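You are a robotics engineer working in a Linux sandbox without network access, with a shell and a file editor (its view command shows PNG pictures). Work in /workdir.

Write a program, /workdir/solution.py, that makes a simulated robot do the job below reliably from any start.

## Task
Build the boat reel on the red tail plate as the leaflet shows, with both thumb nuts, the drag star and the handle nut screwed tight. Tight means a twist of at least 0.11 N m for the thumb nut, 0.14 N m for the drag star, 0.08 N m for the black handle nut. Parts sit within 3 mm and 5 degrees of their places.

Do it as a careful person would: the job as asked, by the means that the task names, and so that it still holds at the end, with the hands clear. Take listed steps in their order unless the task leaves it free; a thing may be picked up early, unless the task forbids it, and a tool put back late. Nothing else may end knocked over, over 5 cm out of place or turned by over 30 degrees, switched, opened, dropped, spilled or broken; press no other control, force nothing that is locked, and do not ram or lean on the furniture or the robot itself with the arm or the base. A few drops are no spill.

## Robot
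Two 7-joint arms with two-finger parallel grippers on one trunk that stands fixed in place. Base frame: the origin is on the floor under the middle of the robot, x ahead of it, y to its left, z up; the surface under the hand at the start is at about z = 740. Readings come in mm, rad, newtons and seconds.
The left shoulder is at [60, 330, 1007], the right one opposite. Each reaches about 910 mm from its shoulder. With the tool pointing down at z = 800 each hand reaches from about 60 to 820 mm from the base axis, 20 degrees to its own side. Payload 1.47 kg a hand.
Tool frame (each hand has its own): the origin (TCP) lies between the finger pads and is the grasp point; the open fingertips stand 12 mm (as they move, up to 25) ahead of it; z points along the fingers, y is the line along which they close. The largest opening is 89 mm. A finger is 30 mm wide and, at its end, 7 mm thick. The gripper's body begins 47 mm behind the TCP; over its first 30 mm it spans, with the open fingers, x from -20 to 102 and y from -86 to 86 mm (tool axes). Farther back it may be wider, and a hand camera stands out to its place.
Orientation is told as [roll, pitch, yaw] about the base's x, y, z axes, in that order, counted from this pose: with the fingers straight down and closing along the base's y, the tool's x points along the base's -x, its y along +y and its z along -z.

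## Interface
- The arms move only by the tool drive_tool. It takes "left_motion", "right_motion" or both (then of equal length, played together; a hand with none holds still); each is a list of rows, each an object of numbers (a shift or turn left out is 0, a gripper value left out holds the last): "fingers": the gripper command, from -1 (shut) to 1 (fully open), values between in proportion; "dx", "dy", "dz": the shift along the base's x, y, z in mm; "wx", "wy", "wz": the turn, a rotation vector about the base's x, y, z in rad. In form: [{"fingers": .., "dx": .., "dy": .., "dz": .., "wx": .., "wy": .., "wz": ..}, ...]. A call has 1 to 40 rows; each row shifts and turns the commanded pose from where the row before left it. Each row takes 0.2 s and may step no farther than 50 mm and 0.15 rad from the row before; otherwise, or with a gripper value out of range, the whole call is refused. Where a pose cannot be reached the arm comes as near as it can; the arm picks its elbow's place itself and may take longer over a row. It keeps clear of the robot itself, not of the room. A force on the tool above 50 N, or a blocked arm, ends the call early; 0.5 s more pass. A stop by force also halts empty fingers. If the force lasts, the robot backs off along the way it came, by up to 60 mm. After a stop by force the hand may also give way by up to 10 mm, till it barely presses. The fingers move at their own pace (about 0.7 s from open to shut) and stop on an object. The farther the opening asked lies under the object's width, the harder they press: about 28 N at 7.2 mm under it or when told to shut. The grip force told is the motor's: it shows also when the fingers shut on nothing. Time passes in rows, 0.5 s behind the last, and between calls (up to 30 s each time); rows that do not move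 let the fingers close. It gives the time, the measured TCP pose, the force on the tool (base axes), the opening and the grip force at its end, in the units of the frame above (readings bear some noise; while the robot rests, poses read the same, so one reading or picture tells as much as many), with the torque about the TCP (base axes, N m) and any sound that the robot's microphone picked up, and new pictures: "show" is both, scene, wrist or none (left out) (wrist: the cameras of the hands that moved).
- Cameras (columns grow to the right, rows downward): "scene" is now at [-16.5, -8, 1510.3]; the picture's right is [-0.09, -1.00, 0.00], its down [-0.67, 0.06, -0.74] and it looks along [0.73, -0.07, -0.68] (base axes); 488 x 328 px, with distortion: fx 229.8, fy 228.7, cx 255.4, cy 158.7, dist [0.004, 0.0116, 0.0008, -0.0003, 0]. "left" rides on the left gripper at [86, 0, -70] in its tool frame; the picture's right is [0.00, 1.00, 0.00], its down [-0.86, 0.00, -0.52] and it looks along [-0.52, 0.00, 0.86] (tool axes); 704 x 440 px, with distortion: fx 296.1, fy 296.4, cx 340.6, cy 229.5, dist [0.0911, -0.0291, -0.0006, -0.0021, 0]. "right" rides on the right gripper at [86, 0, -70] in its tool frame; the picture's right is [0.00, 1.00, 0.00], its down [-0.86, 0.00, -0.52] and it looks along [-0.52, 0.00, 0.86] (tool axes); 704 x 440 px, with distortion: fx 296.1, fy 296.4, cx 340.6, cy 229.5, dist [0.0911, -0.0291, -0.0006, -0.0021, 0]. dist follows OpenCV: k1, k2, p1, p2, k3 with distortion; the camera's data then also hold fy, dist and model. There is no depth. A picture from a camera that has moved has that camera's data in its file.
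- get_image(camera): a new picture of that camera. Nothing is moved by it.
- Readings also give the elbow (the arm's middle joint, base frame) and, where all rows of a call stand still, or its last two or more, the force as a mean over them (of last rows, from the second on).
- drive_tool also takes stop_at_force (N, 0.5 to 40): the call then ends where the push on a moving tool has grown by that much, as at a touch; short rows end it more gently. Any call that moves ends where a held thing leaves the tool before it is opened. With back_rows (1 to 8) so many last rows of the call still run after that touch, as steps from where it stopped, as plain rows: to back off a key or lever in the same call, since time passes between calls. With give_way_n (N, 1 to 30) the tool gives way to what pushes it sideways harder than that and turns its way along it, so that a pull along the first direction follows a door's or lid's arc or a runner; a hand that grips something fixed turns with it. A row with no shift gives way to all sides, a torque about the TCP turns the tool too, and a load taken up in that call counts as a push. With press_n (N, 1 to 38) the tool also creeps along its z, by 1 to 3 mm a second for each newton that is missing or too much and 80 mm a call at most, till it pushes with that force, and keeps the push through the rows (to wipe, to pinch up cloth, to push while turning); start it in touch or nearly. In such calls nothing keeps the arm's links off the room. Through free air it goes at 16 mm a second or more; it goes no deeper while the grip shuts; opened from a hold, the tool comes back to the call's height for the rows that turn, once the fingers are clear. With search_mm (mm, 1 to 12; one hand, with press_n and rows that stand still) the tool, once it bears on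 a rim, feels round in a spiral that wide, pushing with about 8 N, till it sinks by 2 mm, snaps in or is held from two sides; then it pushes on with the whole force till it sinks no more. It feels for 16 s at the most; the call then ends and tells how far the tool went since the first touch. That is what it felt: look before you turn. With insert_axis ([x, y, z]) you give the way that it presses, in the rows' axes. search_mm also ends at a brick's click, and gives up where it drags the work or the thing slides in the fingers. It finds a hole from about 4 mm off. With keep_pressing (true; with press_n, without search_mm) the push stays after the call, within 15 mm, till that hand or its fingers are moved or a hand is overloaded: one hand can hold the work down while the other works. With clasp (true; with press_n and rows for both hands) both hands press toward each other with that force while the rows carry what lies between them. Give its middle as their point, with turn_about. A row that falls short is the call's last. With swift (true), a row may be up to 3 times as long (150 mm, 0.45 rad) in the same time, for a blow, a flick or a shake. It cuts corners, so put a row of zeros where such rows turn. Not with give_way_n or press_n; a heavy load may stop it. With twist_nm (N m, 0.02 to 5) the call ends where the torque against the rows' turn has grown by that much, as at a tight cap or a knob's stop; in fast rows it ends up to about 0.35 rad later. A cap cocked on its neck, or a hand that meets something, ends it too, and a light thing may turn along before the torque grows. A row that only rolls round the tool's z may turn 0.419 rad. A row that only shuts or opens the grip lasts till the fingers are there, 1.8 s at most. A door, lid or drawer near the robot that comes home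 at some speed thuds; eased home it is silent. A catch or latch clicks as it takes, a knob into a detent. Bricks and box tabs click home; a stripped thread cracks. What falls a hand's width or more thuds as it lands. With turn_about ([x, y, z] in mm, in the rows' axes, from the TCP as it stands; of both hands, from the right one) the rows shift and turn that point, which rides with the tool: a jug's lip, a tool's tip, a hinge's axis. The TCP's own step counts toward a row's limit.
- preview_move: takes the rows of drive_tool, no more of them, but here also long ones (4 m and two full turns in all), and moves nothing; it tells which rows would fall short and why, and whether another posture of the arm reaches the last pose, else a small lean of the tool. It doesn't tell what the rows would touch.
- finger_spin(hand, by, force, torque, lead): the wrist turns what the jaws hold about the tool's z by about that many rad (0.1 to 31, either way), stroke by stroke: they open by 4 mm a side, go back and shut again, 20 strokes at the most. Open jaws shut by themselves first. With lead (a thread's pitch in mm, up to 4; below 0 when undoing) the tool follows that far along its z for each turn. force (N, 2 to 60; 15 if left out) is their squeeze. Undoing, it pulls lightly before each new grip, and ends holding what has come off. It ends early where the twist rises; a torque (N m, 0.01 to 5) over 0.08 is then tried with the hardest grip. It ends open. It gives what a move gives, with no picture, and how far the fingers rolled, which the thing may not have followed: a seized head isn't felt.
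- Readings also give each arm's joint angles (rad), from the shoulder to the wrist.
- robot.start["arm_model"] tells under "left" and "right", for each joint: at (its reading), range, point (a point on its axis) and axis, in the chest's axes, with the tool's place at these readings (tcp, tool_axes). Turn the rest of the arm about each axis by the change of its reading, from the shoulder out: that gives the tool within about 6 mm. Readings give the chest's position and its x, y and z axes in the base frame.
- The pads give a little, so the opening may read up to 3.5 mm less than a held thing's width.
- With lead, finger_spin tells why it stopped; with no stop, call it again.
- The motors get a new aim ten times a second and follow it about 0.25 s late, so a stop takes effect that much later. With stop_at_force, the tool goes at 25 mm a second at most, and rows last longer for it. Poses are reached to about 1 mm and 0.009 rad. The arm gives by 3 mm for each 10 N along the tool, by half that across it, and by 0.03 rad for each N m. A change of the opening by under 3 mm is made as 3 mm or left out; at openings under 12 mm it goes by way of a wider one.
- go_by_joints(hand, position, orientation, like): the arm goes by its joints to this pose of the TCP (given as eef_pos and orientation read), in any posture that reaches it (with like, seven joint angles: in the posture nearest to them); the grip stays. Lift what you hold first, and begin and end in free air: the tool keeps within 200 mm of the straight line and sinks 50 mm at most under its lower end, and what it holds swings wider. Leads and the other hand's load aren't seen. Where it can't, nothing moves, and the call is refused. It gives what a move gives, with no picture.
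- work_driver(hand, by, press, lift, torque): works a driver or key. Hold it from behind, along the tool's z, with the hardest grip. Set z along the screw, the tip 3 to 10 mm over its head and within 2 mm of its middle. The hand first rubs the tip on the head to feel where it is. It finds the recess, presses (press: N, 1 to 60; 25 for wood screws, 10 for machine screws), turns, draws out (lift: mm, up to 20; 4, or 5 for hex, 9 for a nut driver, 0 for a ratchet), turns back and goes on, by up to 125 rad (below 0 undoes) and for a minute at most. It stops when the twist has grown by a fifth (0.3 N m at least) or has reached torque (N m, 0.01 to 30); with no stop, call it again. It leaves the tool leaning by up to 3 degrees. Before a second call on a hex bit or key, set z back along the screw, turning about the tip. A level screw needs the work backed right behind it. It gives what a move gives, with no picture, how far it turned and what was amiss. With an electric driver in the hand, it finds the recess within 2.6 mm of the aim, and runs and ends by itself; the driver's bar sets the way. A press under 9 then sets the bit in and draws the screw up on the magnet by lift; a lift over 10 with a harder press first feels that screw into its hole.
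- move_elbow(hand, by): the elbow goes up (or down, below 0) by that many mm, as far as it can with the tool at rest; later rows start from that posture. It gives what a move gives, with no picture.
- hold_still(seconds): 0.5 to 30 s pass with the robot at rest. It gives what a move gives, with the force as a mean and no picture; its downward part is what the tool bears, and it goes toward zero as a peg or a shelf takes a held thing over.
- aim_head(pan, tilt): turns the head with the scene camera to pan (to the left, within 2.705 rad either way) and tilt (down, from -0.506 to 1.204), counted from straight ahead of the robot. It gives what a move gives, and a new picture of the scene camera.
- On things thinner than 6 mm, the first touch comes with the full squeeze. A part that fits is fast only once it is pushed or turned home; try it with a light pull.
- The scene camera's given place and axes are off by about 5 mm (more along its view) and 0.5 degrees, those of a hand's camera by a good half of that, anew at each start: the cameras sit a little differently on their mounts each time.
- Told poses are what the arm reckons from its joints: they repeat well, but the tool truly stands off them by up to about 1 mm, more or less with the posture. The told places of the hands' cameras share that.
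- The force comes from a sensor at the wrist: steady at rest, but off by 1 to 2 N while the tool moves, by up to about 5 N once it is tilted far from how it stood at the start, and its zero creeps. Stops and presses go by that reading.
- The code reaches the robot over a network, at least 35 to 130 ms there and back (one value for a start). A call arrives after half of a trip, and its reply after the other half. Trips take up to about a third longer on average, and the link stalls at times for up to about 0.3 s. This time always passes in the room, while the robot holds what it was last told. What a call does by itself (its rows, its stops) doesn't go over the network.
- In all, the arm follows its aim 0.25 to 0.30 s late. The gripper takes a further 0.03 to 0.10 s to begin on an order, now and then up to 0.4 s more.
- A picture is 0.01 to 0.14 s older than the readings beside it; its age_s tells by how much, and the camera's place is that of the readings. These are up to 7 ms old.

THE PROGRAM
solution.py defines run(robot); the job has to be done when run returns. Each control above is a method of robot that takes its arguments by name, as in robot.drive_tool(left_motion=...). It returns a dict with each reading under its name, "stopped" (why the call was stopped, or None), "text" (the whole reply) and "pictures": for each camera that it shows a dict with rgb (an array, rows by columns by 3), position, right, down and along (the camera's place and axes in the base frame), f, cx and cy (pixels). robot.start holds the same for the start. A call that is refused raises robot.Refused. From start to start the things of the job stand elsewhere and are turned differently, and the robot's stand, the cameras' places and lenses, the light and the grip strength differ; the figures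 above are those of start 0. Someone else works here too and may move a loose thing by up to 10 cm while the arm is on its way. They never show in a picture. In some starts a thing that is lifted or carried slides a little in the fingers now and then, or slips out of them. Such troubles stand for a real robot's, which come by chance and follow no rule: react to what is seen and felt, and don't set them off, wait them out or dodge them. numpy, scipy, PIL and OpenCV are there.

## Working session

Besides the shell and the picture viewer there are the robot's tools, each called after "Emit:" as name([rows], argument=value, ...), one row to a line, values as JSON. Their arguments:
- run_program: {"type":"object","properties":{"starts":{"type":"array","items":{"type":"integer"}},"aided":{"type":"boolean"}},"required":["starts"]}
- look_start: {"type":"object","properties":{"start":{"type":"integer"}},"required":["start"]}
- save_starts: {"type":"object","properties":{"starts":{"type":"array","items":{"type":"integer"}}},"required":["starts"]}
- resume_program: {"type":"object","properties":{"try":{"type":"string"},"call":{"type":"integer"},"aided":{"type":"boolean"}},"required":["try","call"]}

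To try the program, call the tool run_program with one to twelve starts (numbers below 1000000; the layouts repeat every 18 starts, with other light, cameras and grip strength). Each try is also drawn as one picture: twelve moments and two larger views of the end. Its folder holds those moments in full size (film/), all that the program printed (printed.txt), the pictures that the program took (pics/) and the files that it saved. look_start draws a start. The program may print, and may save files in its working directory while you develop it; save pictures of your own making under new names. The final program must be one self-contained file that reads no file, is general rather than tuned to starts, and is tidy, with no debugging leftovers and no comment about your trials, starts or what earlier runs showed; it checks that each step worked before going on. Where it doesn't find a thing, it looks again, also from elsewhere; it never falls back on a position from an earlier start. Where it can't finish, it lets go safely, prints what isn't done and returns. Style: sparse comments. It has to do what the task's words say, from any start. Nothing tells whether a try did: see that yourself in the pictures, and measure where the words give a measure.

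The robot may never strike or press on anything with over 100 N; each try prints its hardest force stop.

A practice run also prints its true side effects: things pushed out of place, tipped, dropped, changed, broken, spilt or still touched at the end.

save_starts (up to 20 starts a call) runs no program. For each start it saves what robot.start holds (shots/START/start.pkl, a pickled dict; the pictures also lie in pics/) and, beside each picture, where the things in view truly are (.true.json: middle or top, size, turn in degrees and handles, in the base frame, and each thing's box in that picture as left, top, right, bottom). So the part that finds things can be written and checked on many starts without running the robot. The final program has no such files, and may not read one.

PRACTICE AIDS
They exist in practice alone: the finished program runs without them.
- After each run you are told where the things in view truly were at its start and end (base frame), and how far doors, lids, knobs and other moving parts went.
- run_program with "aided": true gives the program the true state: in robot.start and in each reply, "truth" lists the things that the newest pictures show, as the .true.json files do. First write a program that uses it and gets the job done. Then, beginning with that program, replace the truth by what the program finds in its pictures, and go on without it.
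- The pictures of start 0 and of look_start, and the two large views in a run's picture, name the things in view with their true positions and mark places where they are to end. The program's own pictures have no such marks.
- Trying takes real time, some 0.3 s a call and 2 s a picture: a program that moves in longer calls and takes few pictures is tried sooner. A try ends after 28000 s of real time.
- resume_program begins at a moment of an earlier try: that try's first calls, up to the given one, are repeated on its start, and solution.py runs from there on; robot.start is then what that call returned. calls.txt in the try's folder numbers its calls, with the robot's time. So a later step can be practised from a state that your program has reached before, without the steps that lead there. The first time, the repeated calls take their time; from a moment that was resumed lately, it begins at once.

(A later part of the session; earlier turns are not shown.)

```bash
cd /workdir; wc -l src/*; diff -r src dev/src_031 && echo same; cat src/h_job.py
```

```text
   209 src/a_geometry.py
   116 src/b_models.py
   214 src/c_vision.py
   279 src/d_finding.py
   177 src/e_arms.py
   292 src/f_plans.py
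   233 src/g_bench.py
   431 src/h_job.py
  1951 total
same

# ---------------------------------------------------------------- the job

FIRST_TURN = 1.6    # rad that a nut is turned to start it
LAST_TURN = 1.7     # rad that the hand turns on, at most, once a nut has borne its twist
BEARING = 0.055     # a twist that a running nut doesn't put up
PINCH = 3.5         # how much deeper a hand aims to press its fingertips to the ground


class Job(Bench):
    def build(self):
        self.survey()
        for part in self.parts:
            self.fit(part)
            twins = [p for p in self.built if p.shape is THUMB_NUT]
            if part in twins[1:]:
                for nut in twins:
                    self.check_tight(nut)
        self.square_crank()

    def check_tight(self, nut):
        """Goes over a nut once more, since tightening its twin may have eased it."""
        self.built.remove(nut)
        if self.screw(nut, 0):
            return self.built.append(nut)
        self.fit(nut)

    def fit(self, part):
        """Puts a part in its place, however often it has to be found and taken anew."""
        shunned, height, parked, blocked = [], None, 0, 0
        for _ in range(20):
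            if height is None:
                self.find(part)
            plan, height = self.plan(part, shunned, parked), None
            if not plan:
                blocked += 1
                if blocked % 3 == 1 or not self.nudge(part):
                    part.pose = None
            elif not self.pick(part, plan):
                shunned.append(plan.start @ plan.grasp)
            elif plan.parks:
                parked += 1
                self.set_down(plan.arm, plan.goal)
            else:
                shunned.append(plan.start @ plan.grasp)
                height = self.deliver(part, plan)
                if height is not None and (self.screw(part, height) if part.thread else abs(height) < 2):
                    return self.built.append(part)
                if part.thread:
                    height = None
        raise Stuck(f"the {part.name} won't go into its place")

    def deliver(self, part, plan):
        """Takes a held part to its rods. Returns how far over its seat it is left there; None if it is elsewhere."""
        arm, seat = plan.arm, self.tail @ part.seat
        if self.insert(arm, inv(self.tail) @ plan.goal):
            if part.thread:
                self.let_go_of_nut(arm)
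                return part.thread.travel
            self.release(arm)
            return self.height_on_rod(part, (part.pose - seat)[2, 3])
        self.put_aside(arm)
        return self.height_on_rod(part, part.rise - 8) if norm((part.pose - seat)[:2, 3]) < 10 else None

    # ------------------------------------------------------------ picking and placing

    def plan(self, part, shunned, parked):
        """The best way straight to the part's seat or, if that is much worse, to a spot where it stands better."""
        part.use_grip(0)
        room, seat, spot = self.room(part), self.tail @ part.seat, self.free_spot(part)
        steepest = 25 if part.thread else 60
        direct = plan_move(part, self.choice(), room, partial(to_seat, part, seat, room.near(seat[:3, 3], 330)),
                           np.radians(np.arange(-steepest, steepest + 1, 5)), shunned, 25)
        if direct and (direct.cost < 9 + 4 * parked or tilt_of(part.pose) < 0.1 and norm(part.pose[:3, 3] - spot) < 80):
            return direct
        best = self.plan_parking(part, room, shunned, direct.cost - 7 if direct else 35) or direct
        if len(part.grips) > 1 and (not best or parked and tilt_of(best.goal) > 1):
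            part.use_grip(1)
            righting = self.plan_parking(part, room, shunned, 35)
            if righting and (not best or tilt_of(righting.goal) < 1):
                return righting
            part.use_grip(0)
        return best

    def plan_parking(self, part, room, shunned, limit):
        best = None
        for aside in (0, 250, -250):
            spot = self.free_spot(part, aside)
            staged = plan_move(part, self.choice(), room, partial(to_table, part, spot, room.near(spot, 330)),
                               np.radians(np.arange(-180, 180, 6)), shunned, limit)
            if staged:
                best, staged.parks, limit = staged, True, staged.cost - 2
                if tilt_of(staged.goal) < 1:
                    break
        return best

    def nudge(self, part):
        """Pushes a part that no grasp gets at a little way. Returns whether a hand could get beside it."""
        push = plan_nudge(part, self.free_spot(part), self.choice(), self.room(part).near(part.pose[:3, 3], 400))
        if not push or not self.go(push[0], push[1] @ shift(z=-BACK), 0):
            return False
        arm, first, last = push
        if self.slide(arm, first, 4, 4):
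            self.slide(arm, last, 3, 4)
            part.pose = shift(*(arm.tool - first)[:3, 3]) @ part.pose
        self.slide(arm, shift(z=BACK) @ arm.aim, 10)
        return True

    def pick(self, part, plan):
        """Grasps and lifts the part. Returns whether it is held."""
        arm, opening = plan.arm, part.width + SPARE + 3
        if not self.go(arm, plan.start @ plan.grasp @ shift(z=-BACK), opening, look=True):
            return False
        blockers = self.blockers(part)
        start = refine(part.shape, plan.start, self.views, [1, 1, 0.1, 1e-4, 1e-4, 0.01 if part.spins else 1e-4],
                       blockers, (4, 3))
        share, count = edge_fit(part.shape, start, self.views, blockers)
        if share < 0.35 and count > 15:
            return False
        goal = start @ plan.grasp
        if self.slide(arm, goal @ shift(z=-22), 5, 5):
            arm.trim()
            self.slide(arm, goal, 2.5, 4)
        error = (inv(arm.tool) @ goal)[:3, 3]
        if norm(error) < 3:
            if part.shape is WASHER and self.room(part).above_ground(apply(start, WASHER.corners)) < 2:
                self.pinch_up(arm, part.width)
            self.fingers(arm, 0)
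            if abs(arm.opening - part.width) < 3.5 and not self.stopped:
                arm.held, arm.grip, part.pose = part, shift(error[0], 0, error[2]) @ inv(plan.grasp), None
                self.slide(arm, shift(z=35) @ arm.aim, 5)
                return self.holding(arm)
            self.fingers(arm, max(opening, arm.opening + 6))
        self.slide(arm, goal @ shift(z=-BACK), 10)
        return False

    def pinch_up(self, arm, width):
        """Takes a thin part off the ground, with the fingertips pressed down lest they ride up over it."""
        self.slide(arm, shift(z=-PINCH) @ arm.aim, 1.5)
        self.fingers(arm, width - 3)
        self.slide(arm, shift(z=PINCH + 6) @ arm.aim, 2)

    def holding(self, arm):
        """Whether the load is still there; if not, it is to be looked for under the hand."""
        part = arm.held
        if part and not part.fills(arm.opening):
            T = arm.tool @ arm.grip
            part.pose, arm.held = shift(z=TABLE + 15 - apply(T, part.shape.centre)[2]) @ T, None
            self.fingers(arm, part.width + SPARE)       # they may have shut on a rod
            self.slide(arm, shift(z=30) @ arm.aim, 10, look=True)
        return arm.held is not None

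    def release(self, arm):
        part, arm.held = arm.held, None
        part.pose = arm.tool @ arm.grip
        self.fingers(arm, part.width + SPARE)
        self.slide(arm, arm.aim @ shift(z=-BACK), 7, look=True)

    def set_down(self, arm, goal):
        if self.go(arm, shift(z=25) @ goal @ inv(arm.grip), look=True):
            self.refit_grip(arm)
            self.slide(arm, shift(z=25) @ goal @ inv(arm.grip), 5)
            self.slide(arm, shift(z=-1) @ goal @ inv(arm.grip), 2, 3)
            if self.holding(arm):
                self.release(arm)
        elif self.holding(arm):
            self.slide(arm, shift(z=TABLE - arm.aim[2, 3]) @ arm.aim, 4, 3)
            self.release(arm)

    def put_aside(self, arm):
        if self.holding(arm):
            part, spot = arm.held, self.free_spot(arm.held)
            goal = to_table(part, spot, self.room(), arm, arm.tool @ arm.grip, inv(arm.grip))[1]
            self.set_down(arm, shift(*spot) if goal is None else goal)

    def refit_grip(self, arm, trust=0.25):
        """Sees how the load sits in the fingers; that it slid or tipped there must fit better by trust."""
        part, T = arm.held, arm.tool @ arm.grip
        closing, spin = arm.grip[1, :3], 0.003 if part.spins else 1e-4
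        frame = T @ shift(*part.grip[:2], np.mean(part.grip[2:])) @ turn(z=np.arctan2(-closing[0], closing[1]))
        best = refine(part.shape, T, self.views, [0.6, 0.3, 0.05, 1e-4, 1e-4, spin], frame=frame)
        bar = edge_fit(part.shape, best, self.views)[0] + trust
        for slid, tipped in itertools.product((0, 3, 6), (0, -0.12, 0.12)) if bar < 0.85 else ():
            start = frame @ shift(z=-slid) @ turn(y=tipped) @ inv(frame) @ T
            P = refine(part.shape, start, self.views, [1.5, 0.3, 0.7, 0.004, 0.06, 5 * spin], frame=frame)
            bar, best = max((bar, best), (edge_fit(part.shape, P, self.views)[0], P), key=lambda option: option[0])
        arm.grip = inv(arm.tool) @ best

    # ------------------------------------------------------------ seating

    def insert(self, arm, local):
        """Slides the load down its rods to this pose in the tail's frame, feeling round wherever it sticks."""
        part = arm.held
        tip, end = part.tip - local[2, 3], part.thread.travel if part.thread else 0

        def tool(height, nudge, yaw=0):
            return shift(*nudge, height) @ self.tail @ local @ about((*part.grip[:2], 0), turn(z=yaw)) @ inv(arm.grip)

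        if not self.go(arm, tool(tip + 8, (0, 0)), look=True):
            return False
        height, lowest, misses = tip + 8, tip, 0
        while misses < 20 and self.holding(arm):
            on_rod = lowest < tip
            if not on_rod and misses in (0, 10):
                self.refit_grip(arm, 0.05 if misses else 0.25)
                self.refit_reel(self.views, [(part.shape, arm.tool @ arm.grip)])
                middle, k = np.zeros(2), 0
            nudge = middle + (0.55 if on_rod else 0.9) * np.sqrt(k) * np.array([np.cos(2.4 * k), np.sin(2.4 * k)])
            yaw = 0.022 * (0, 1, -1, 0, 2, -2)[misses % 6] * (part.shape is COVER)
            self.slide(arm, tool(height, nudge, yaw), 3)
            if not on_rod:
                arm.trim()
                self.slide(arm, tool(height - 1, nudge, yaw), 3)
                free = arm.force
            self.slide(arm, tool(end - 2.5, nudge, yaw), 1.2, min(4 + misses, 8) if on_rod else 3.5)
            height = (inv(self.tail @ local) @ arm.tool @ arm.grip)[2, 3]
            if height > tip + 2.5:
                arm.grip, height = inv(arm.tool) @ shift(z=tip - height) @ arm.tool @ arm.grip, tip
            may_drop = misses > 7 and height < tip - 8 and part.spins != 1
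            if height < end + (2.8 if part.thread else 3.5) or may_drop:
                if not part.thread or self.bites(arm, free, height < tip - 6):
                    return self.holding(arm)
            elif height < lowest - 2.5:
                lowest, middle, misses, k = height, nudge, 0, 0
            if not self.holding(arm):
                break
            height, misses, k = height + (2.5 if lowest < tip else 4), misses + 1, k + 1
            self.slide(arm, tool(height, nudge, yaw), 2, look=misses == 10)
            push = (arm.force - free)[:2]
            if lowest < tip and norm(push) > 1.5:
                middle, k = nudge + unit(push) * min(0.35 * norm(push), 1.1), 0
        if arm.held:
            self.slide(arm, shift(z=tip + 15 - height) @ arm.aim, 4)
        return False

    def caught(self, arm, free):
        """Whether a rod holds the load against a light push to either side."""
        rest, pushes = shift(z=0.3 * (arm.force - free)[2]) @ arm.aim, []
        for side in (-1, 1):
            self.slide(arm, shift(0, 2.5 * side, 0.7) @ rest, 1.3)
            pushes.append(side * (free - arm.force)[1])
        self.slide(arm, rest, 1.3)
        return min(pushes) > 1.2

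    def bites(self, arm, free, on_rod):
        """Starts a nut on its thread, and tries it with a light pull."""
        on_rod = on_rod or self.caught(arm, free)
        axis = (arm.tool @ arm.grip)[:3, 3]
        self.stroke(arm, axis, FIRST_TURN, 0.13, 1)
        if on_rod:
            return True
        self.slide(arm, shift(z=2 + 0.3 * (arm.force - free)[2]) @ arm.aim, 1)
        if arm.force[2] < free[2] - 1.2:
            return self.slide(arm, shift(z=-2) @ arm.aim, 1)
        self.stroke(arm, axis, -FIRST_TURN, 0.13)
        return False

    def height_on_rod(self, part, highest):
        """How far over its seat the pictures show a part; None if they don't show it on its rods."""
        views, blockers = list(self.views), self.blockers(part)
        seat = self.tail @ part.seat
        seat = seat @ turn(z=yaw_of(inv(seat) @ part.pose) * (part.spins != 1))
        for _ in range(3):
            options = []
            for height in np.arange(0, max(highest, 0) + 4, 3):
                T = refine(part.shape, shift(z=height) @ seat, views, [0.4, 0.4, 1, 0.01, 0.01, 0.01], blockers, (3,))
                options.append((edge_fit(part.shape, T, views, blockers)[0] + 0.1 * (height == 0), T))
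            share, T = max(options, key=lambda option: option[0])
            height = (inv(seat) @ T)[2, 3]
            if share > 0.55 and (abs(height) < 2 or len(views) > 2):
                part.pose = shift(z=height * (abs(height) >= 2)) @ seat
                return height
            self.view(apply(seat, part.shape.centre), 150, views, but=part)
        self.update(views, part)
        return None

    # ------------------------------------------------------------ screwing

    def stroke(self, arm, axis, angle, step, sink=0, **options):
        """Turns the hand clockwise about an upright axis. Returns the angle that it went."""
        start, before, count = arm.aim, arm.tool, int(abs(angle) / step) + 1
        path = [shift(z=-sink * u) @ about(axis, turn(z=-angle * u)) @ start for u in np.arange(1, count + 1) / count]
        self.drive({arm: path + path[-1:]}, swift=step > 0.14, **options)
        return angle / 2 + wrap(yaw_of(before @ inv(arm.tool)) - angle / 2)

    def let_go_of_nut(self, arm):
        part, arm.held = arm.held, None
        seat = self.tail @ part.seat
        part.pose = shift(z=part.thread.travel) @ seat @ turn(z=yaw_of(inv(seat) @ arm.tool @ arm.grip))
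        self.fingers(arm, part.width + SPARE)
        self.slide(arm, shift(z=part.rise) @ arm.aim, 6)

    def screw(self, part, height):
        """Screws home a nut that stands this high on its thread. Returns whether it has stayed on its rod."""
        for _ in range(3):
            arm, *strokes = self.reach_for_nut(part)
            tight = self.run_down(part, height, arm, *strokes)
            if not tight and part.flips and self.comes_off(part, arm):
                self.put_aside(arm)
                return False
            self.slide(arm, shift(z=part.rise + 10) @ arm.aim, 6)
            if tight:
                self.loose.discard(part)
                return True
            height = self.height_on_rod(part, part.thread.travel)
            if height is None:
                return False
            height -= 1.5
        self.loose.add(part)
        return True

    def reach_for_nut(self, part):
        """Brings a hand over a nut. Returns the arm, its grasp, its yaw, and the yaws that a stroke runs between."""
        seat, arms = self.tail @ part.seat, self.choice()
        while strokes := plan_strokes(part, seat, arms, self.room(part).near(seat[:3, 3], 330)):
            arm, grasp, first, last = strokes
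            for yaw in (first, (first + last) / 2):
                yaw -= (yaw - yaw_of(inv(seat) @ part.pose)) % part.pace
                if self.go(arm, shift(z=part.rise) @ seat @ turn(z=yaw) @ grasp, part.width + SPARE, look=True):
                    self.refit_reel(self.views, [(part.shape, part.pose)])
                    return arm, grasp, yaw, first, last
            arms = [option for option in arms if option[0] is not arm]
        raise Stuck(f"no hand gets at the {part.name} to turn it")

    def run_down(self, part, height, arm, grasp, yaw, first, last):
        """Turns a nut home, stroke by stroke. Returns whether it bore the twist that makes it tight."""
        thread, seat = part.thread, self.tail @ part.seat
        left, firm, extra = 2 * pi * thread.turns * height / thread.travel - FIRST_TURN, False, 0
        self.slide(arm, seat @ turn(z=yaw) @ grasp, 2, 4)
        while firm or left > -6 * pi:
            free, idle = arm.force, arm.twist(seat[:3, 3])
            self.fingers(arm, 0)
            if not part.fills(arm.opening):
                self.fingers(arm, part.width + SPARE)
                break
            seat[:2, 3] += np.clip(0.08 * (arm.force - free)[:2], -0.5, 0.5)
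            if firm:
                angle, twist = self.tighten(arm, seat[:3, 3], min(yaw - last, LAST_TURN), thread.twist, idle)
                firm = twist > BEARING
                extra = firm * (extra + angle if twist < thread.twist else LAST_TURN)
            else:
                step = 0.05 if left - (yaw - last) < 0.5 * pi else 0.28
                angle = self.stroke(arm, seat[:3, 3], yaw - last, step, twist_nm=thread.least + 0.02)
                firm = bool(self.stopped)
            left, yaw, bound = left - angle, yaw - angle, arm.force
            self.fingers(arm, part.width + SPARE)
            if extra > LAST_TURN - 0.2:
                break
            seat[:2, 3] += np.clip(0.05 * (bound - arm.force)[:2], -0.5, 0.5)
            back = (first - yaw) // part.pace * part.pace * (not firm or yaw - last < LAST_TURN)
            arm.trim()
            self.fly({arm: [seat @ turn(z=yaw + u * back) @ grasp for u in np.linspace(0, 1, int(back / 0.36) + 2)]})
            yaw += back
        part.pose = self.tail @ part.seat @ turn(z=yaw)
        return extra > 0

    def comes_off(self, part, arm):
        """Tries a nut that has spun freely with a light pull. If it comes off its rod, it was upside down."""
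        rest, grip = arm.aim, inv(arm.tool) @ part.pose @ part.flip
        self.fingers(arm, 0)
        if part.fills(arm.opening):
            free = arm.force
            self.slide(arm, shift(z=2) @ rest, 1)
            if arm.force[2] > free[2] - 1.5 and self.slide(arm, shift(z=part.rise + 10) @ rest, 1.2, 3):
                arm.held, arm.grip, part.pose, part.tracked = part, grip, None, True
                return True
            self.slide(arm, rest, 1)
        self.fingers(arm, part.width + SPARE)
        return False

    def tighten(self, arm, axis, most, twist, idle):
        """Turns a nut on in short steps, till it bears this twist at rest or the pads have slipped round it.

        A stop by twist springs back and eases the nut. Returns the angle and the greatest twist.
        """
        angle = borne = 0
        while angle < most - 0.08 and borne < twist and (angle < 0.6 or borne > BEARING):
            angle += max(self.stroke(arm, axis, 0.08, 0.05), 0.02)
            borne = max(borne, arm.twist(axis) - idle)
        return angle, borne

    # ------------------------------------------------------------ ending

    def crank_yaw(self, crank):
        """How far the pictures show the crank turned from its place."""
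        views = []
        for _ in range(2):
            self.view(apply(crank.pose, CRANK.centre), 160, views, but=crank)
        self.refit_reel(views)
        seat, blockers = self.tail @ crank.seat, self.blockers(crank)
        fits = [refine(CRANK, seat @ T, views, [0.4, 0.4, 0.5, 0.01, 0.03, 0.06], blockers, (5, 3), seat) for T in yaws(60)]
        yaw = yaw_of(inv(seat) @ max(fits, key=lambda T: edge_fit(CRANK, T, views, blockers)[0]))
        crank.pose = seat @ turn(z=yaw)
        return yaw

    def square_crank(self):
        """Where the crank has swung aside, nudges it back by its knob."""
        crank = self.parts[-2]
        for _ in range(12):
            yaw = self.crank_yaw(crank)
            if abs(yaw) < 0.05:
                return
            seat, room = self.tail @ crank.seat, self.room(crank)
            aim = yaw - np.clip(yaw, -0.4, 0.4)
            tools = [seat @ turn(z=aim) @ shift(*KNOB, 45) @ T @ DOWN for T in yaws(2)]
            _, arm, T = min(((extra + arm.strain(T) + way_cost(arm, T, room, Hand(17, 70)), arm, T)
                             for arm, extra in self.choice() for T in tools), key=lambda option: option[0])
            if self.go(arm, T @ shift(z=-35), 70) and self.slide(arm, T, 3, 4):
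                self.fingers(arm, 17)
                self.fingers(arm, 40)
                crank.pose = seat @ turn(z=aim)
            self.slide(arm, shift(z=35) @ arm.aim, 7)
        raise Stuck("the crank won't point the way that the leaflet shows")

    def finish(self):
        for arm in self.arms:
            self.put_aside(arm)
        self.retire()


def run(robot):
    job = Job(robot)
    try:
        job.build()
        print("The reel is built.", *[f"The {part.name} isn't tight." for part in job.loose])
    except Exception as reason:
        print(f"Stopped: {reason}. Not fitted:", ", ".join(p.name for p in job.unbuilt()) or "none")
    try:
        job.finish()
    except Exception as reason:
        print(f"The hands could not be taken clear: {reason}")
```

```bash
cd /workdir; cat src/g_bench.py
```

```text
# ---------------------------------------------------------------- the bench

NEAR_ROWS = [(540, 0), (600, 0.35), (660, 0.5)]


class Stuck(Exception):
    """A step can't be done."""


class Bench(Rig):
    """The robot with what it knows of the table: it finds the things and moves its hands among them."""

    def __init__(self, robot):
        super().__init__(robot)
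        self.rng = np.random.default_rng(0)
        self.parts, self.built, self.loose = kit(), [], set()
        self.jig = self.tail = self.leaflet = self.busy = None
        self.planks, self.area = [], ([330, -540], [900, 540])

    def unbuilt(self):
        return [p for p in self.parts if p not in self.built]

    def things(self, but=None):
        return [(JIG, self.jig), (TAIL, self.tail), (LEAFLET_ROOM, self.leaflet),
                *[(p.shape, p.pose) for p in self.parts if p is not but and p.pose is not None]]

    def blockers(self, but=None):
        return self.things(but) + self.planks

    def room(self, but=None):
        jig, *things = self.things(but)
        room = Room([jig, *self.planks], things)
        if not self.planks:
            room.heights[:] = 95
        return room

    def over_jig(self, point):
        return abs(apply(inv(self.jig), point)[:2]).max() < JIG.corners[:, 0].max()

    def choice(self):
        """The arms, each with the cost of bringing it in."""
        return [(arm, 0.7 * (arm is not self.busy)) for arm in self.arms]

    # ------------------------------------------------------------ moving

    def go(self, arm, goal, opening=None, look=False):
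        """Takes a hand to the goal through free air, with the other out of the way. Returns whether it got there."""
        if self.busy is not arm:
            self.retire()
        self.busy = arm
        for attempt in range(3):
            path = route(arm, goal, self.room(), opening or arm.opening)
            if path and self.fly({arm: path}, opening, look):
                error = twist_of(inv(goal) @ arm.tool)
                if norm(error[:3]) < 3 and norm(error[3:]) < 0.03:
                    return True
            if arm.held and not arm.held.fills(arm.opening) or attempt and not path:
                break
            if attempt == 1 or not path:
                self.retire()
                self.busy = arm
        return False

    def retire(self):
        """Sends the working arm home."""
        arm, self.busy = self.busy, None
        if arm:
            path = route(arm, arm.home, self.room(), arm.opening)
            self.fly({arm: path or line(arm.aim, shift(-30, 0, 100) @ arm.aim, 30)})
            if not path or abs(arm.joints[2]) > 0.9 or norm((arm.tool - arm.home)[:3, 3]) > 5:
                self.unwind(arm)

    def view(self, point, distance, views, arms=None, but=None):
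        """Adds a view of this point from a new side."""
        eyes = [view.eye for view in views]
        for _ in range(3):
            arm, T = viewpoint(arms or self.choice(), point, distance, self.room(), self.blockers(but), eyes, self.rng)
            if arm and self.go(arm, T, 89, look=True):
                return views.extend(self.views)
            eyes += [apply(T, EYE)] if arm else []
            distance += 30

    # ------------------------------------------------------------ finding

    def sweep(self, rows, aside=0):
        """Views of the table from above, by both hands, from rows given as the cameras' x and lean."""
        self.retire()
        tops = [apply(p.pose, p.shape.corners)[:, 2].max() for p in self.built]
        views, height = [], max(1030, max(tops) + 165) if tops else 1000
        for i, (x, lean) in enumerate(rows):
            for ys in [(420, 80), (250, 250), (80, 420)][::1 if i % 2 == 0 else -1]:
                paths = {}
                for arm, y in zip(self.arms, ys):
                    T = tool_pose((0, 0, 0), (0, -lean, 0), pi)
                    T = shift(*[x, arm.side * y + aside, height] - apply(T, EYE)) @ T
                    paths[arm] = line(arm.aim, T, 55, 0.3, arm.winding(T))
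                self.fly(paths, 13, look=True)
                views += self.views
        return views

    def clear_hands(self):
        self.fly({arm: line(arm.aim, shift(-60, 0, 40) @ arm.aim, 55) for arm in self.arms})
        self.fly({arm: line(arm.aim, arm.home, 55, 0.3, arm.winding(arm.home)) for arm in self.arms}, 89)
        for arm in self.arms:
            if abs(arm.joints[2]) > 0.9:
                self.unwind(arm)

    def survey(self):
        """Finds the jig, the leaflet, the boards and the parts, and sets the cameras right on the way."""
        for arm in self.arms:
            self.unwind(arm)
        for aside in (0, 45, -45):
            views = self.sweep(NEAR_ROWS, aside)
            for arm in self.arms:
                arm.camera.balance([view for view in views[:6] if view.camera is arm.camera])
            stand = find_fixture(STAND, SLATE, Sight(views, self.area), self.rng)
            if stand is not None:
                views += self.sweep([(stand[0, 3] + 115, 0.5)], aside)
            self.clear_hands()
            if stand is not None and self.find_fixtures(stand, views):
                return identify(self.parts, Sight(views, self.area, self.things()), self.rng)
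        raise Stuck("the jig with the tail plate, its boards and the leaflet can't be found")

    def find_fixtures(self, stand, views):
        place = stand[:3, 3]
        self.area, self.planks = (place[:2] - [345, 620], place[:2] + [330, 620]), []
        near = [view for view, _ in Sight(views, self.area).of(place, 70, 6)]
        self.jig = max((stand @ T for T in yaws(4)), key=lambda T: edge_fit(JIG, T, near)[0])
        self.tail = self.jig @ shift(z=BOARD)
        self.leaflet = find_fixture(LEAFLET, CREAM, Sight(views, self.area, self.things()[:2]), self.rng)
        if self.leaflet is None:
            return False
        close = []
        for arm in self.arms:
            own = []
            for _ in range(4):
                self.view(place + 40 * UP, 180, own, [(arm, 0)], TAIL)
            close += own
        far = [view for view in views if view.shows(apply(self.jig, JIG.prisms[0].corners)).mean() > 0.7]
        self.jig, self.tail = calibrate(close + far, [(JIG, self.jig, [3, 3, 0.3, 0.003, 0.003, 0.02]),
                                                      (TAIL, self.tail, [3, 3, 0.3, 0.003, 0.003, 0.03])])
        for view in views:
            view.place()
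        if edge_fit(TAIL, self.tail, close, [(JIG, self.jig)])[0] < 0.4:
            return False
        spread = [5, 5, 0.1, 1e-4, 1e-4, 0.05]
        self.leaflet = max((refine(LEAFLET, self.leaflet @ shift(y=y), views, spread, self.things()[:2], (6, 3))
                            for y in (-10, 0, 10)), key=lambda T: edge_fit(LEAFLET, T, views, self.things()[:2])[0])
        sight = Sight(views, self.area, self.things())
        planks = [(shape, find_fixture(shape, PINE, sight, self.rng, side)) for side, shape in PLANKS.items()]
        if all(T is not None for _, T in planks):
            self.planks = planks
        return bool(self.planks)

    def find(self, part):
        """Makes sure of a loose part's pose, searching the whole table again where it has to."""
        for aside in (45, -45, 20, -20, 0):
            if part.pose is None:
                views = self.sweep([*NEAR_ROWS, (self.jig[0, 3] + 115, 0.5)], aside)
                self.clear_hands()
                for other in self.unbuilt():
                    other.pose = None
                self.update(views, part)
                if part.pose is None:
                    self.search_reel(part, views)
            if part.pose is not None and self.inspect(part):
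                return
        raise Stuck(f"the {part.name} can't be found")

    def search_reel(self, part, views):
        """Looks on the reel and its jig for a part that isn't on the table: in these views, then from close by."""
        middle = self.tail[:3, 3] + 50 * UP
        views = [view for view, _ in Sight(views, self.area).of(middle, 70, 8)]
        for more in (0, 4):
            for _ in range(more):
                self.view(middle, 170, views)
            sight = ReelSight(views, self.area, self.things(), part)
            found = sight.standing(part, self.rng) or list(candidates([part], sight, self.rng))
            if found:
                part.pose = max(found, key=lambda match: match.merit).pose
                return

    def inspect(self, part):
        """Looks closely at where a part should lie. Where it isn't there, looks for it in the same pictures."""
        middle, views = apply(part.pose, part.shape.centre), []
        for count in range(1, 5):
            self.view(middle, 130 + part.shape.radius, views, but=part)
            if count < 2:
                continue
            known = views, self.area, self.things(part)
            sight = ReelSight(*known, part) if self.over_jig(middle) else Sight(*known)
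            shown, places = sight.of(middle, part.shape.radius), middle + self.rng.normal(size=(2400, 3)) * 4
            found = matches(part, sight, shown, places, self.blockers(part), self.rng, 2) if len(shown) > 1 else []
            best = next((match for match in sight.standing(part, self.rng) + found if match.sound), None)
            if best and (count > 2 or best.upright and not part.blind):
                agrees = best.pose[:3, 2] @ part.pose[:3, 2] > -0.05
                part.pose = best.pose if agrees or not part.tracked else best.pose @ part.flip
                return True
            if not best and len(shown) > 2:
                break
        self.update(views, part)
        return False

    def update(self, views, lost):
        """Forgets the loose parts that these views speak against, and looks in them for all that are missing."""
        for part in self.unbuilt():
            if part is lost or part.pose is not None and self.absent(part, views):
                part.pose = None
        identify(self.unbuilt(), Sight(views, self.area, self.things()), self.rng)

    def absent(self, part, views):
        T = refine(part.shape, part.pose, views, [2, 2, 0.5, 0.01, 0.01, 0.03], self.blockers(part), (4,))
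        share, count = edge_fit(part.shape, T, views, self.blockers(part))
        return share < 0.3 and count > 15

    def refit_reel(self, views, load=()):
        """Follows the tail plate, which has some play in the jig."""
        riders = [(p.shape, p.pose) for p in self.built if p.shape in (SPOOL, BRIDGE, COVER)]
        others = [(p.shape, p.pose) for p in self.built if p.shape not in (SPOOL, BRIDGE, COVER)]
        back = level(TAIL, self.tail, self.jig[2, 3] + BOARD) @ inv(self.tail)
        T = refine(TAIL, back @ self.tail, views, [0.6, 0.6, 0.05, 1e-4, 1e-4, 0.004], [(JIG, self.jig), *others, *load],
                   (5, 3), riders=[(shape, back @ P) for shape, P in riders])
        for part in self.built:
            part.pose = T @ inv(self.tail) @ part.pose
        self.tail = T

    def free_spot(self, part, aside=0):
        """A place on the table near the robot, about this far to its left, with room round it."""
        spots = np.mgrid[390:500:15, aside - 200:aside + 201:20, TABLE:TABLE + 1].reshape(3, -1).T
        cloud = self.room(part).cloud[::3, :2]
        gaps = np.array([norm(cloud - spot[:2], axis=1).min() for spot in spots])
        return spots[np.argmax(np.minimum(gaps, 60 + part.shape.radius) - 0.1 * norm(spots[:, :2] - [450, aside], axis=1))]
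```

```bash
cd /workdir; cat src/f_plans.py
```

```text
# ---------------------------------------------------------------- planning

BACK = 55.0     # how far a hand stands back along its fingers before a grasp and after a release
SPARE = 9.0     # how much wider than a part the fingers open


class Room:
    """What a hand must keep clear of: the table, the slabs on it and the points of all other things."""

    def __init__(self, slabs, things):
        self.heights = np.zeros((1600, 1300), np.uint8)
        for shape, T in slabs:
            outline = apply(T, shape.prisms[0].corners)[:, :2] + [0, 800]
            cv2.fillConvexPoly(self.heights, cv2.convexHull(np.rint(outline).astype(np.int32)), int(BOARD))
        cloud = np.concatenate([apply(T, shape.edges[:, 0]) for shape, T in slabs]
                               + [apply(T, shape.cloud) for shape, T in things])
        self.cloud = cloud[np.argsort(cloud[:, 2])]

    def near(self, point, radius):
        room = copy.copy(self)
        room.cloud = self.cloud[norm(self.cloud[:, :2] - point[:2], axis=1) < radius]
        return room

    def above_ground(self, points):
        u, v = np.clip(points[..., 0], 0, 1299).astype(int), np.clip(points[..., 1] + 800, 0, 1599).astype(int)
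        return (points[..., 2] - TABLE - self.heights[v, u]).min(-1)

    def gap(self, arm, T, hand):
        corners = apply(T, hand.corners)
        gap = self.above_ground(corners)
        points = self.cloud[np.searchsorted(self.cloud[:, 2], corners[:, 2].min() - 15):]
        if T[2, 2] > -0.9:
            wrist = arm.wrist(T)[0]
            gap = min(gap, wrist[2] - TABLE - 85, norm(points - wrist, axis=1).min(initial=99) - 70)
        return min(gap, hand.gap(T[:3, :3].T @ (points - T[:3, 3]).T)) if gap > 0 else gap

    def gap_to(self, shape, T):
        """The gap to the box round a carried shape."""
        corners = apply(T, shape.corners)
        points = apply(inv(T), self.cloud[np.searchsorted(self.cloud[:, 2], corners[:, 2].min() - 15):])
        outside = np.maximum(abs(points - shape.centre) - np.ptp(shape.corners, axis=0) / 2, 0)
        return min(self.above_ground(corners), norm(outside, axis=1).min(initial=99))


def route(arm, goal, room, opening):
    """A clear path that rises, crosses and sinks to the goal; None if there is none."""
    hand, yaw = Hand(min(opening, arm.opening), max(opening, arm.opening)), arm.winding(goal)
    step, swing = (40, 0.2) if arm.held else (55, 0.3)

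    def clear(poses, margin, load):
        span, _, bend = arm.posture(np.array(poses))
        return (span < 646).all() and (bend > 0.25).all() and all(
            room.gap(arm, T, hand) > margin and (not load or room.gap_to(load.shape, T @ arm.grip) > margin)
            for T in poses[::-1])

    def lowest(T):
        load = [apply(T @ arm.grip, arm.held.shape.corners)] if arm.held else []
        return np.concatenate([apply(T, hand.corners), *load])[:, 2].min()

    def exits(T, margin, arriving):
        """The clear poses that lie straight over T or, at a higher cost, aslant from it."""
        inward = unit((arm.shoulder - T[:3, 3]) * [1, 1, 0])
        found = [(rise, shift(z=rise) @ T) for rise in (0, 15, 35, 60, 100, 150)]
        found = [(cost, P) for cost, P in found if clear([P], margin, arm.held)
                 and (not arriving or clear(line(P, T, 15), 0.3, None))]
        for way, far in itertools.product((UP + inward, UP + 2 * inward, -T[:3, 2]), (20, 45, 90)):
            P = shift(*far * way) @ T
            if clear([P], margin, arm.held) and clear(line(T, P, 4), 2, arm.held):
                found.append((400 + far, P))
        return found

    for margin, low in ((12, norm((goal - arm.aim)[:2, 3]) > 20), (5, False)):
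        ways = itertools.product(exits(arm.aim, margin, False), exits(goal, margin, True), (0, 70, 150))
        for (first, A), (last, B), detour in sorted(ways, key=lambda way: way[0][0] + way[1][0] + way[2]):
            if low and min(lowest(A), lowest(B)) < TABLE + 62:
                continue
            middle = shift(x=-detour) @ line(A, B, 2, 0.02, yaw)[len(line(A, B, 2, 0.02, yaw)) // 2]
            half = yaw / 2 + wrap(lean_and_yaw(middle)[1] - lean_and_yaw(A)[1] - yaw / 2)
            legs = [(A, middle, half), (middle, B, yaw - half)] if detour else [(A, B, yaw)]
            if clear([T for P, Q, a in legs for T in line(P, Q, 15, 0.1, a)], margin, arm.held):
                path = [T for P, Q, a in legs for T in line(P, Q, step, swing, a)]
                return ((line(arm.aim, A, step) + [A] if first else []) + path
                        + ([B] + line(B, goal, step) if last else []))
    return None


def viewpoint(arms, point, distance, room, things, eyes, rng):
    """An arm and a pose from which its camera sees the point well, and not from where these eyes did."""
    count = 3000
    axes = attitudes(count, 0.75, rng) @ DOWN[:3, :3]
    pitch, aside = rng.uniform(0.1, 0.7, count), rng.normal(size=count) * 0.2
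    sight = unit(np.c_[-np.sin(pitch), aside, np.cos(pitch)])
    away = rng.uniform(distance, distance + 110, count)
    tools = np.tile(np.eye(4), (count, 1, 1))
    tools[:, :3, :3] = axes
    tools[:, :3, 3] = point - np.einsum("nij,nj->ni", axes, EYE + sight * away[:, None])
    sight = np.einsum("nij,nj->ni", axes, sight)
    cost = (away - distance) / 50 + 2 * abs(aside) + 2 * abs(np.arccos(-sight[:, 2]) - 0.6) + 3 * (1 + axes[:, 2, 2])
    cost += sum(4 * ramp(norm(sight - unit(point - eye), axis=1), 0.9, 0) for eye in eyes)
    options = [(c, arm, i) for arm, extra in arms for i, c in enumerate(
        cost + extra + arm.strain(tools) + 0.15 * abs(arm.posture(tools)[1] - arm.side * arm.joints[6])) if c < np.inf]
    best, hand = (np.inf, None, None), Hand(89, 89)
    for cost, arm, i in sorted(options, key=lambda option: option[0])[:600]:
        if cost < best[0] and room.gap(arm, tools[i], hand) > 14:
            eye = apply(tools[i], EYE)
            rays = point + 8 * DIRECTIONS[::12] - eye
            for shape, T in things:
                cost += 4 * (shape.cast(T, eye, rays)[0] < (0.95 if PINE in shape.colours else 9)).mean()
            best = min(best, (cost, arm, tools[i]), key=lambda option: option[0])
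    return best[1:]


def holds(part, pitches, slack=12):
    """The tool's poses about a part's grip line, with that line within slack of the pads' middle, and their costs."""
    low, high = part.grip[2:]
    heights = np.arange(low - 12, high + 12, 1 if high - low < 15 else 2.5)
    pitch, aside, height = (a.ravel() for a in np.meshgrid(pitches, np.arange(-21, 22, 3), heights))
    z = np.linspace(low, high, 30) - height[:, None]
    sine, cosine = np.sin(pitch)[:, None], np.cos(pitch)[:, None]
    across, deep = -aside[:, None] * cosine - z * sine, -aside[:, None] * sine + z * cosine
    covered = (abs(across) <= slack) & (deep > 0.3) & (deep < 36)
    length, wanted = covered.mean(1) * (high - low), min(high - low, 14)
    middle = (across * covered).sum(1) / np.maximum(covered.sum(1), 1)
    shallow = ramp((deep * covered).max(1), 5, 1)
    cost = 5 * ramp(length, wanted, 0) ** 2 - 0.02 * length + (middle / 10) ** 2 + shallow
    good = length > 0.38 * wanted
    tools = np.tile(np.eye(4), (good.sum(), 1, 1))
    tools[:, :3, :3] = Rotation.from_rotvec(pitch[good, None] * [0, 1, 0]).as_matrix()
    tools[:, 0, 3], tools[:, 2, 3] = aside[good], height[good]
    return tools @ DOWN @ shift(z=-tip_of(part.width)), cost[good], pitch[good]


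def tightness(gap):
    return 3 * ramp(gap, 3.5, 0) ** 2 if gap > 0.6 else np.inf


def way_cost(arm, T, room, hand, back=True):
    """The cost of the hand's gaps in this pose and on the way back along its fingers."""
    cost = tightness(room.gap(arm, T, hand))
    for distance in (BACK / 2, BACK) * back:
        if cost < np.inf:
            cost = max(cost, tightness(room.gap(arm, T @ shift(z=-distance), hand)))
    return cost


class Plan:
    """The grasp is the tool's pose in the part's frame; the goal is the part's pose at its release."""

    def __init__(self, cost, arm, start, grasp, goal, parks):
        self.cost, self.arm, self.start, self.grasp, self.goal, self.parks = cost, arm, start, grasp, goal, parks


def yaws(count):
    return np.array([turn(z=2 * pi * k / count) for k in range(count)])


def to_seat(part, seat, room, arm, start, grasp, limit):
    """The cheapest way to seat a part that is held so: cost and goal."""
    hand, rise = Hand(part.width, part.width + SPARE), shift(z=part.rise)
    goals = seat[None] if part.spins == 1 else seat @ yaws(24)
    strokes = [turn(z=-a) for a in ((0, 0.8, 1.6) if part.thread else (0,))]
    tools = goals @ grasp
    strain = np.max([arm.strain(P) for P in (rise @ tools, tools @ shift(z=-BACK * (not part.thread)),
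                                             *[goals @ S @ grasp for S in strokes])], axis=0)
    drops = [d for d in (0, 3, 7, 12, 20, 28, 35) if d == 0 or not part.thread and d < rise[2, 3] - 20]
    best = limit, None
    for i, drop in sorted(itertools.product(range(len(goals)), drops), key=lambda o: strain[o[0]] + o[1] / 4):
        cost, goal = strain[i] + drop / 4, shift(z=drop) @ goals[i]
        if cost >= best[0] - 0.1:
            break
        for S in strokes:
            if cost < best[0]:
                cost += way_cost(arm, goal @ S @ grasp, room, hand, not part.thread) / len(strokes)
        if cost < best[0]:
            best = cost, goal
    return best


def to_table(part, spot, room, arm, start, grasp, limit=np.inf):
    """The cheapest way to set a part down that is held so, upright if it can be: cost and goal."""
    hand, shape = Hand(part.width, part.width + SPARE), part.shape
    pivot = apply(grasp, (0, 1, 0)) - grasp[:3, 3]
    rests = [(a / 20, a) for a in (0, 10, 20, 30) if a <= part.settles]
    if tilt_of(start) > 2.2:
        rests += [(3, part.settles + 6), (5, 84 if shape is STAR else 90), (18, 180)]
        rests += [(cost, a) for cost, a in ((6, 102), (7.5, 112)) if a < 148 - part.settles]
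    elif tilt_of(start) > 1:
        rests += [(12, 90), (14, 78)]
    best = limit, None
    for (extra, angle), sign in itertools.product(rests, (1, -1)):
        T = turn(*sign * np.radians(angle) * pivot)
        if (T @ grasp)[2, 2] > -0.45 or angle == 0 and sign < 0:
            continue
        T = shift(*-apply(T, shape.centre)[:2], -apply(T, shape.corners)[:, 2].min()) @ T
        drop = max(0, 1.5 - apply(T @ grasp, hand.corners)[:, 2].min())
        goals = shift(*spot[:2], TABLE + drop) @ yaws(16) @ T
        costs = extra + (drop / 3) ** 2 + arm.strain(goals @ grasp) + arm.strain(shift(z=60) @ goals @ grasp)
        for i in np.argsort(costs)[:5] if drop < 7 else ():
            if costs[i] < best[0] and way_cost(arm, goals[i] @ grasp, room, hand) < np.inf:
                best = costs[i], goals[i]
    return best


def plan_move(part, arms, room, destination, pitches, shunned, limit):
    """The cheapest grasp that suits both where the part lies and one of the destination's goals."""
    hand, options, known = Hand(part.width, part.width + SPARE + 3), [], {}
    local, hold_costs, pitch = holds(part, pitches)
    either_end = part.flips and not part.tracked and tilt_of(part.pose) > 1
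    starts = [part.pose, part.pose @ part.flip] if either_end else [part.pose]
    closings = np.arange(24) * pi / 12 if part.closing is None else part.closing
    if not part.spins:
        starts = [T @ turn(z=np.arctan2(T[2, 1], T[2, 0])) for T in starts]
    for (arm, extra), start, closing in itertools.product(arms, starts, closings):
        frame = part.grip_frame(closing)
        chosen = np.flatnonzero((start @ frame)[2, :3] @ local[:, :3, 2].T < -0.45)
        tools = start @ frame @ local[chosen]
        lean = np.arccos(-tools[:, 2, 2].clip(-1, 1))
        ground = room.above_ground(hand.corners[::2] @ tools[:, :3, :3].transpose(0, 2, 1) + tools[:, None, :3, 3])
        cost = hold_costs[chosen] + extra + 1.5 * lean + np.maximum(arm.strain(tools), arm.strain(tools @ shift(z=-BACK)))
        cost += np.where(np.isfinite(arm.strain(shift(z=35) @ tools)) & (ground > 0.6), 0, np.inf)
        cost += sum(2 * ramp(norm(tools[:, :3, 1] - T[:3, 1], axis=1), 0.6, 0) for T in shunned)
        options += [(c + 0.5 * min(abs(pitch[i]), 1), arm, start, frame, i, closing)
                    for c, i in zip(cost, chosen) if c < limit]
    around, best = room.near(part.pose[:3, 3], 300), None
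    options.sort(key=lambda option: option[0])
    for cost, arm, start, frame, i, closing in options[:1500] + options[1500::1 + len(options) // 5000]:
        key = arm, i, id(start), closing * bool(part.spins)
        if cost >= limit:
            break
        if cost + known.get(key, (0,))[0] >= limit:
            continue
        grasp, left = frame @ local[i], limit - cost
        own = apply(inv(grasp), part.shape.cloud)
        cost += tightness(hand.gap(own[(abs(own[:, 1]) > part.width / 2 + 1.2) | (own[:, 2] < -30)].T))
        if cost < limit:
            cost += way_cost(arm, start @ grasp, around, hand)
        if cost < limit:
            if key not in known:
                more, goal = destination(arm, start, grasp, left)
                known[key] = (np.inf, None) if goal is None else (more, goal @ grasp)
            if cost + known[key][0] < limit:
                limit = cost + known[key][0] - 0.15
                best = Plan(limit, arm, start, grasp, known[key][1] @ inv(grasp), False)
    return best


def plan_nudge(part, spot, arms, room):
    """How shut fingers push a part toward the open and toward this spot: the arm, its first pose and its last."""
    hand, best = Hand(0, 0), (np.inf,)
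    corners, middle = apply(part.pose, part.shape.corners), apply(part.pose, part.shape.centre)
    low, high = corners[:, 2].min(), corners[:, 2].max()
    walls = KDTree(room.cloud[room.cloud[:, 2] > low + 3, :2])
    for heading, far in itertools.product(yaws(36), (25, 60)):
        way = heading[:3, 0]
        track = np.r_[middle[:2], low + 3] + np.linspace(10, far, 6)[:, None] * way
        if room.above_ground(track) < 0:
            continue
        gaps = np.minimum(walls.query(track[:, :2])[0], 40)
        worth = 0.2 * gaps.min() + 0.05 * gaps[-1] - 0.03 * norm(track[-1] - spot)
        back = ((middle - corners) @ way).max() + 18
        for (arm, extra), T, height in itertools.product(arms, yaws(4), np.linspace(low + 1.5, high - 3, 3)):
            tool = shift(*middle[:2], max(height, low + 1.5) + tip_of(0)) @ heading @ T @ DOWN
            first, last = shift(*-back * way) @ tool, shift(*(far + 3 - back) * way) @ tool
            cost = extra + max(arm.strain(first), arm.strain(last)) + 0.1 * (height - low) - worth
            if (cost < best[0] and way_cost(arm, first, room, hand) < np.inf
                    and all(room.gap(arm, P, hand) > 1 for P in line(first, last, 8))):
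                best = cost, arm, first, last
    return best[1:]


def plan_strokes(part, seat, arms, room):
    """How to turn a nut on its rod: the arm, the grasp, and the nut's yaws that a stroke runs from and to."""
    hand, turns = Hand(part.width, part.width + SPARE), yaws(48)
    local, costs, pitch = holds(part, np.radians(np.arange(-24, 25, 4)), 4)
    lowest = (hand.corners @ local[:, 2, :3].T + local[:, 2, 3]).min(0)
    costs, best = costs + 4 * abs(pitch) + np.where(lowest > part.thread.clear - 0.1, 0, np.inf), (np.inf,)
    for i, (arm, extra) in itertools.product(np.argsort(costs), arms):
        if costs[i] + extra + 2.2 >= best[0]:
            continue
        tools = seat @ turns @ local[i]
        fine = np.isfinite(arm.strain(tools) + arm.strain(shift(z=9) @ tools))
        gaps = np.zeros(48)
        for k in np.flatnonzero(fine) if fine.sum() > 7 else ():
            gaps[k] = room.gap(arm, tools[k], hand)
        for first in np.flatnonzero((gaps > 1.8) & (np.roll(gaps, 1) <= 1.8)):
            run = np.roll(gaps, -first)
            count = min(np.argmin(run > 1.8), 31)
            cost = costs[i] + extra + 45 / count + tightness(np.median(run[:count]))
            if count > 7 and cost < best[0]:
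                best = cost, arm, local[i], (first + count - 1) * pi / 24, first * pi / 24
    return best[1:]
```

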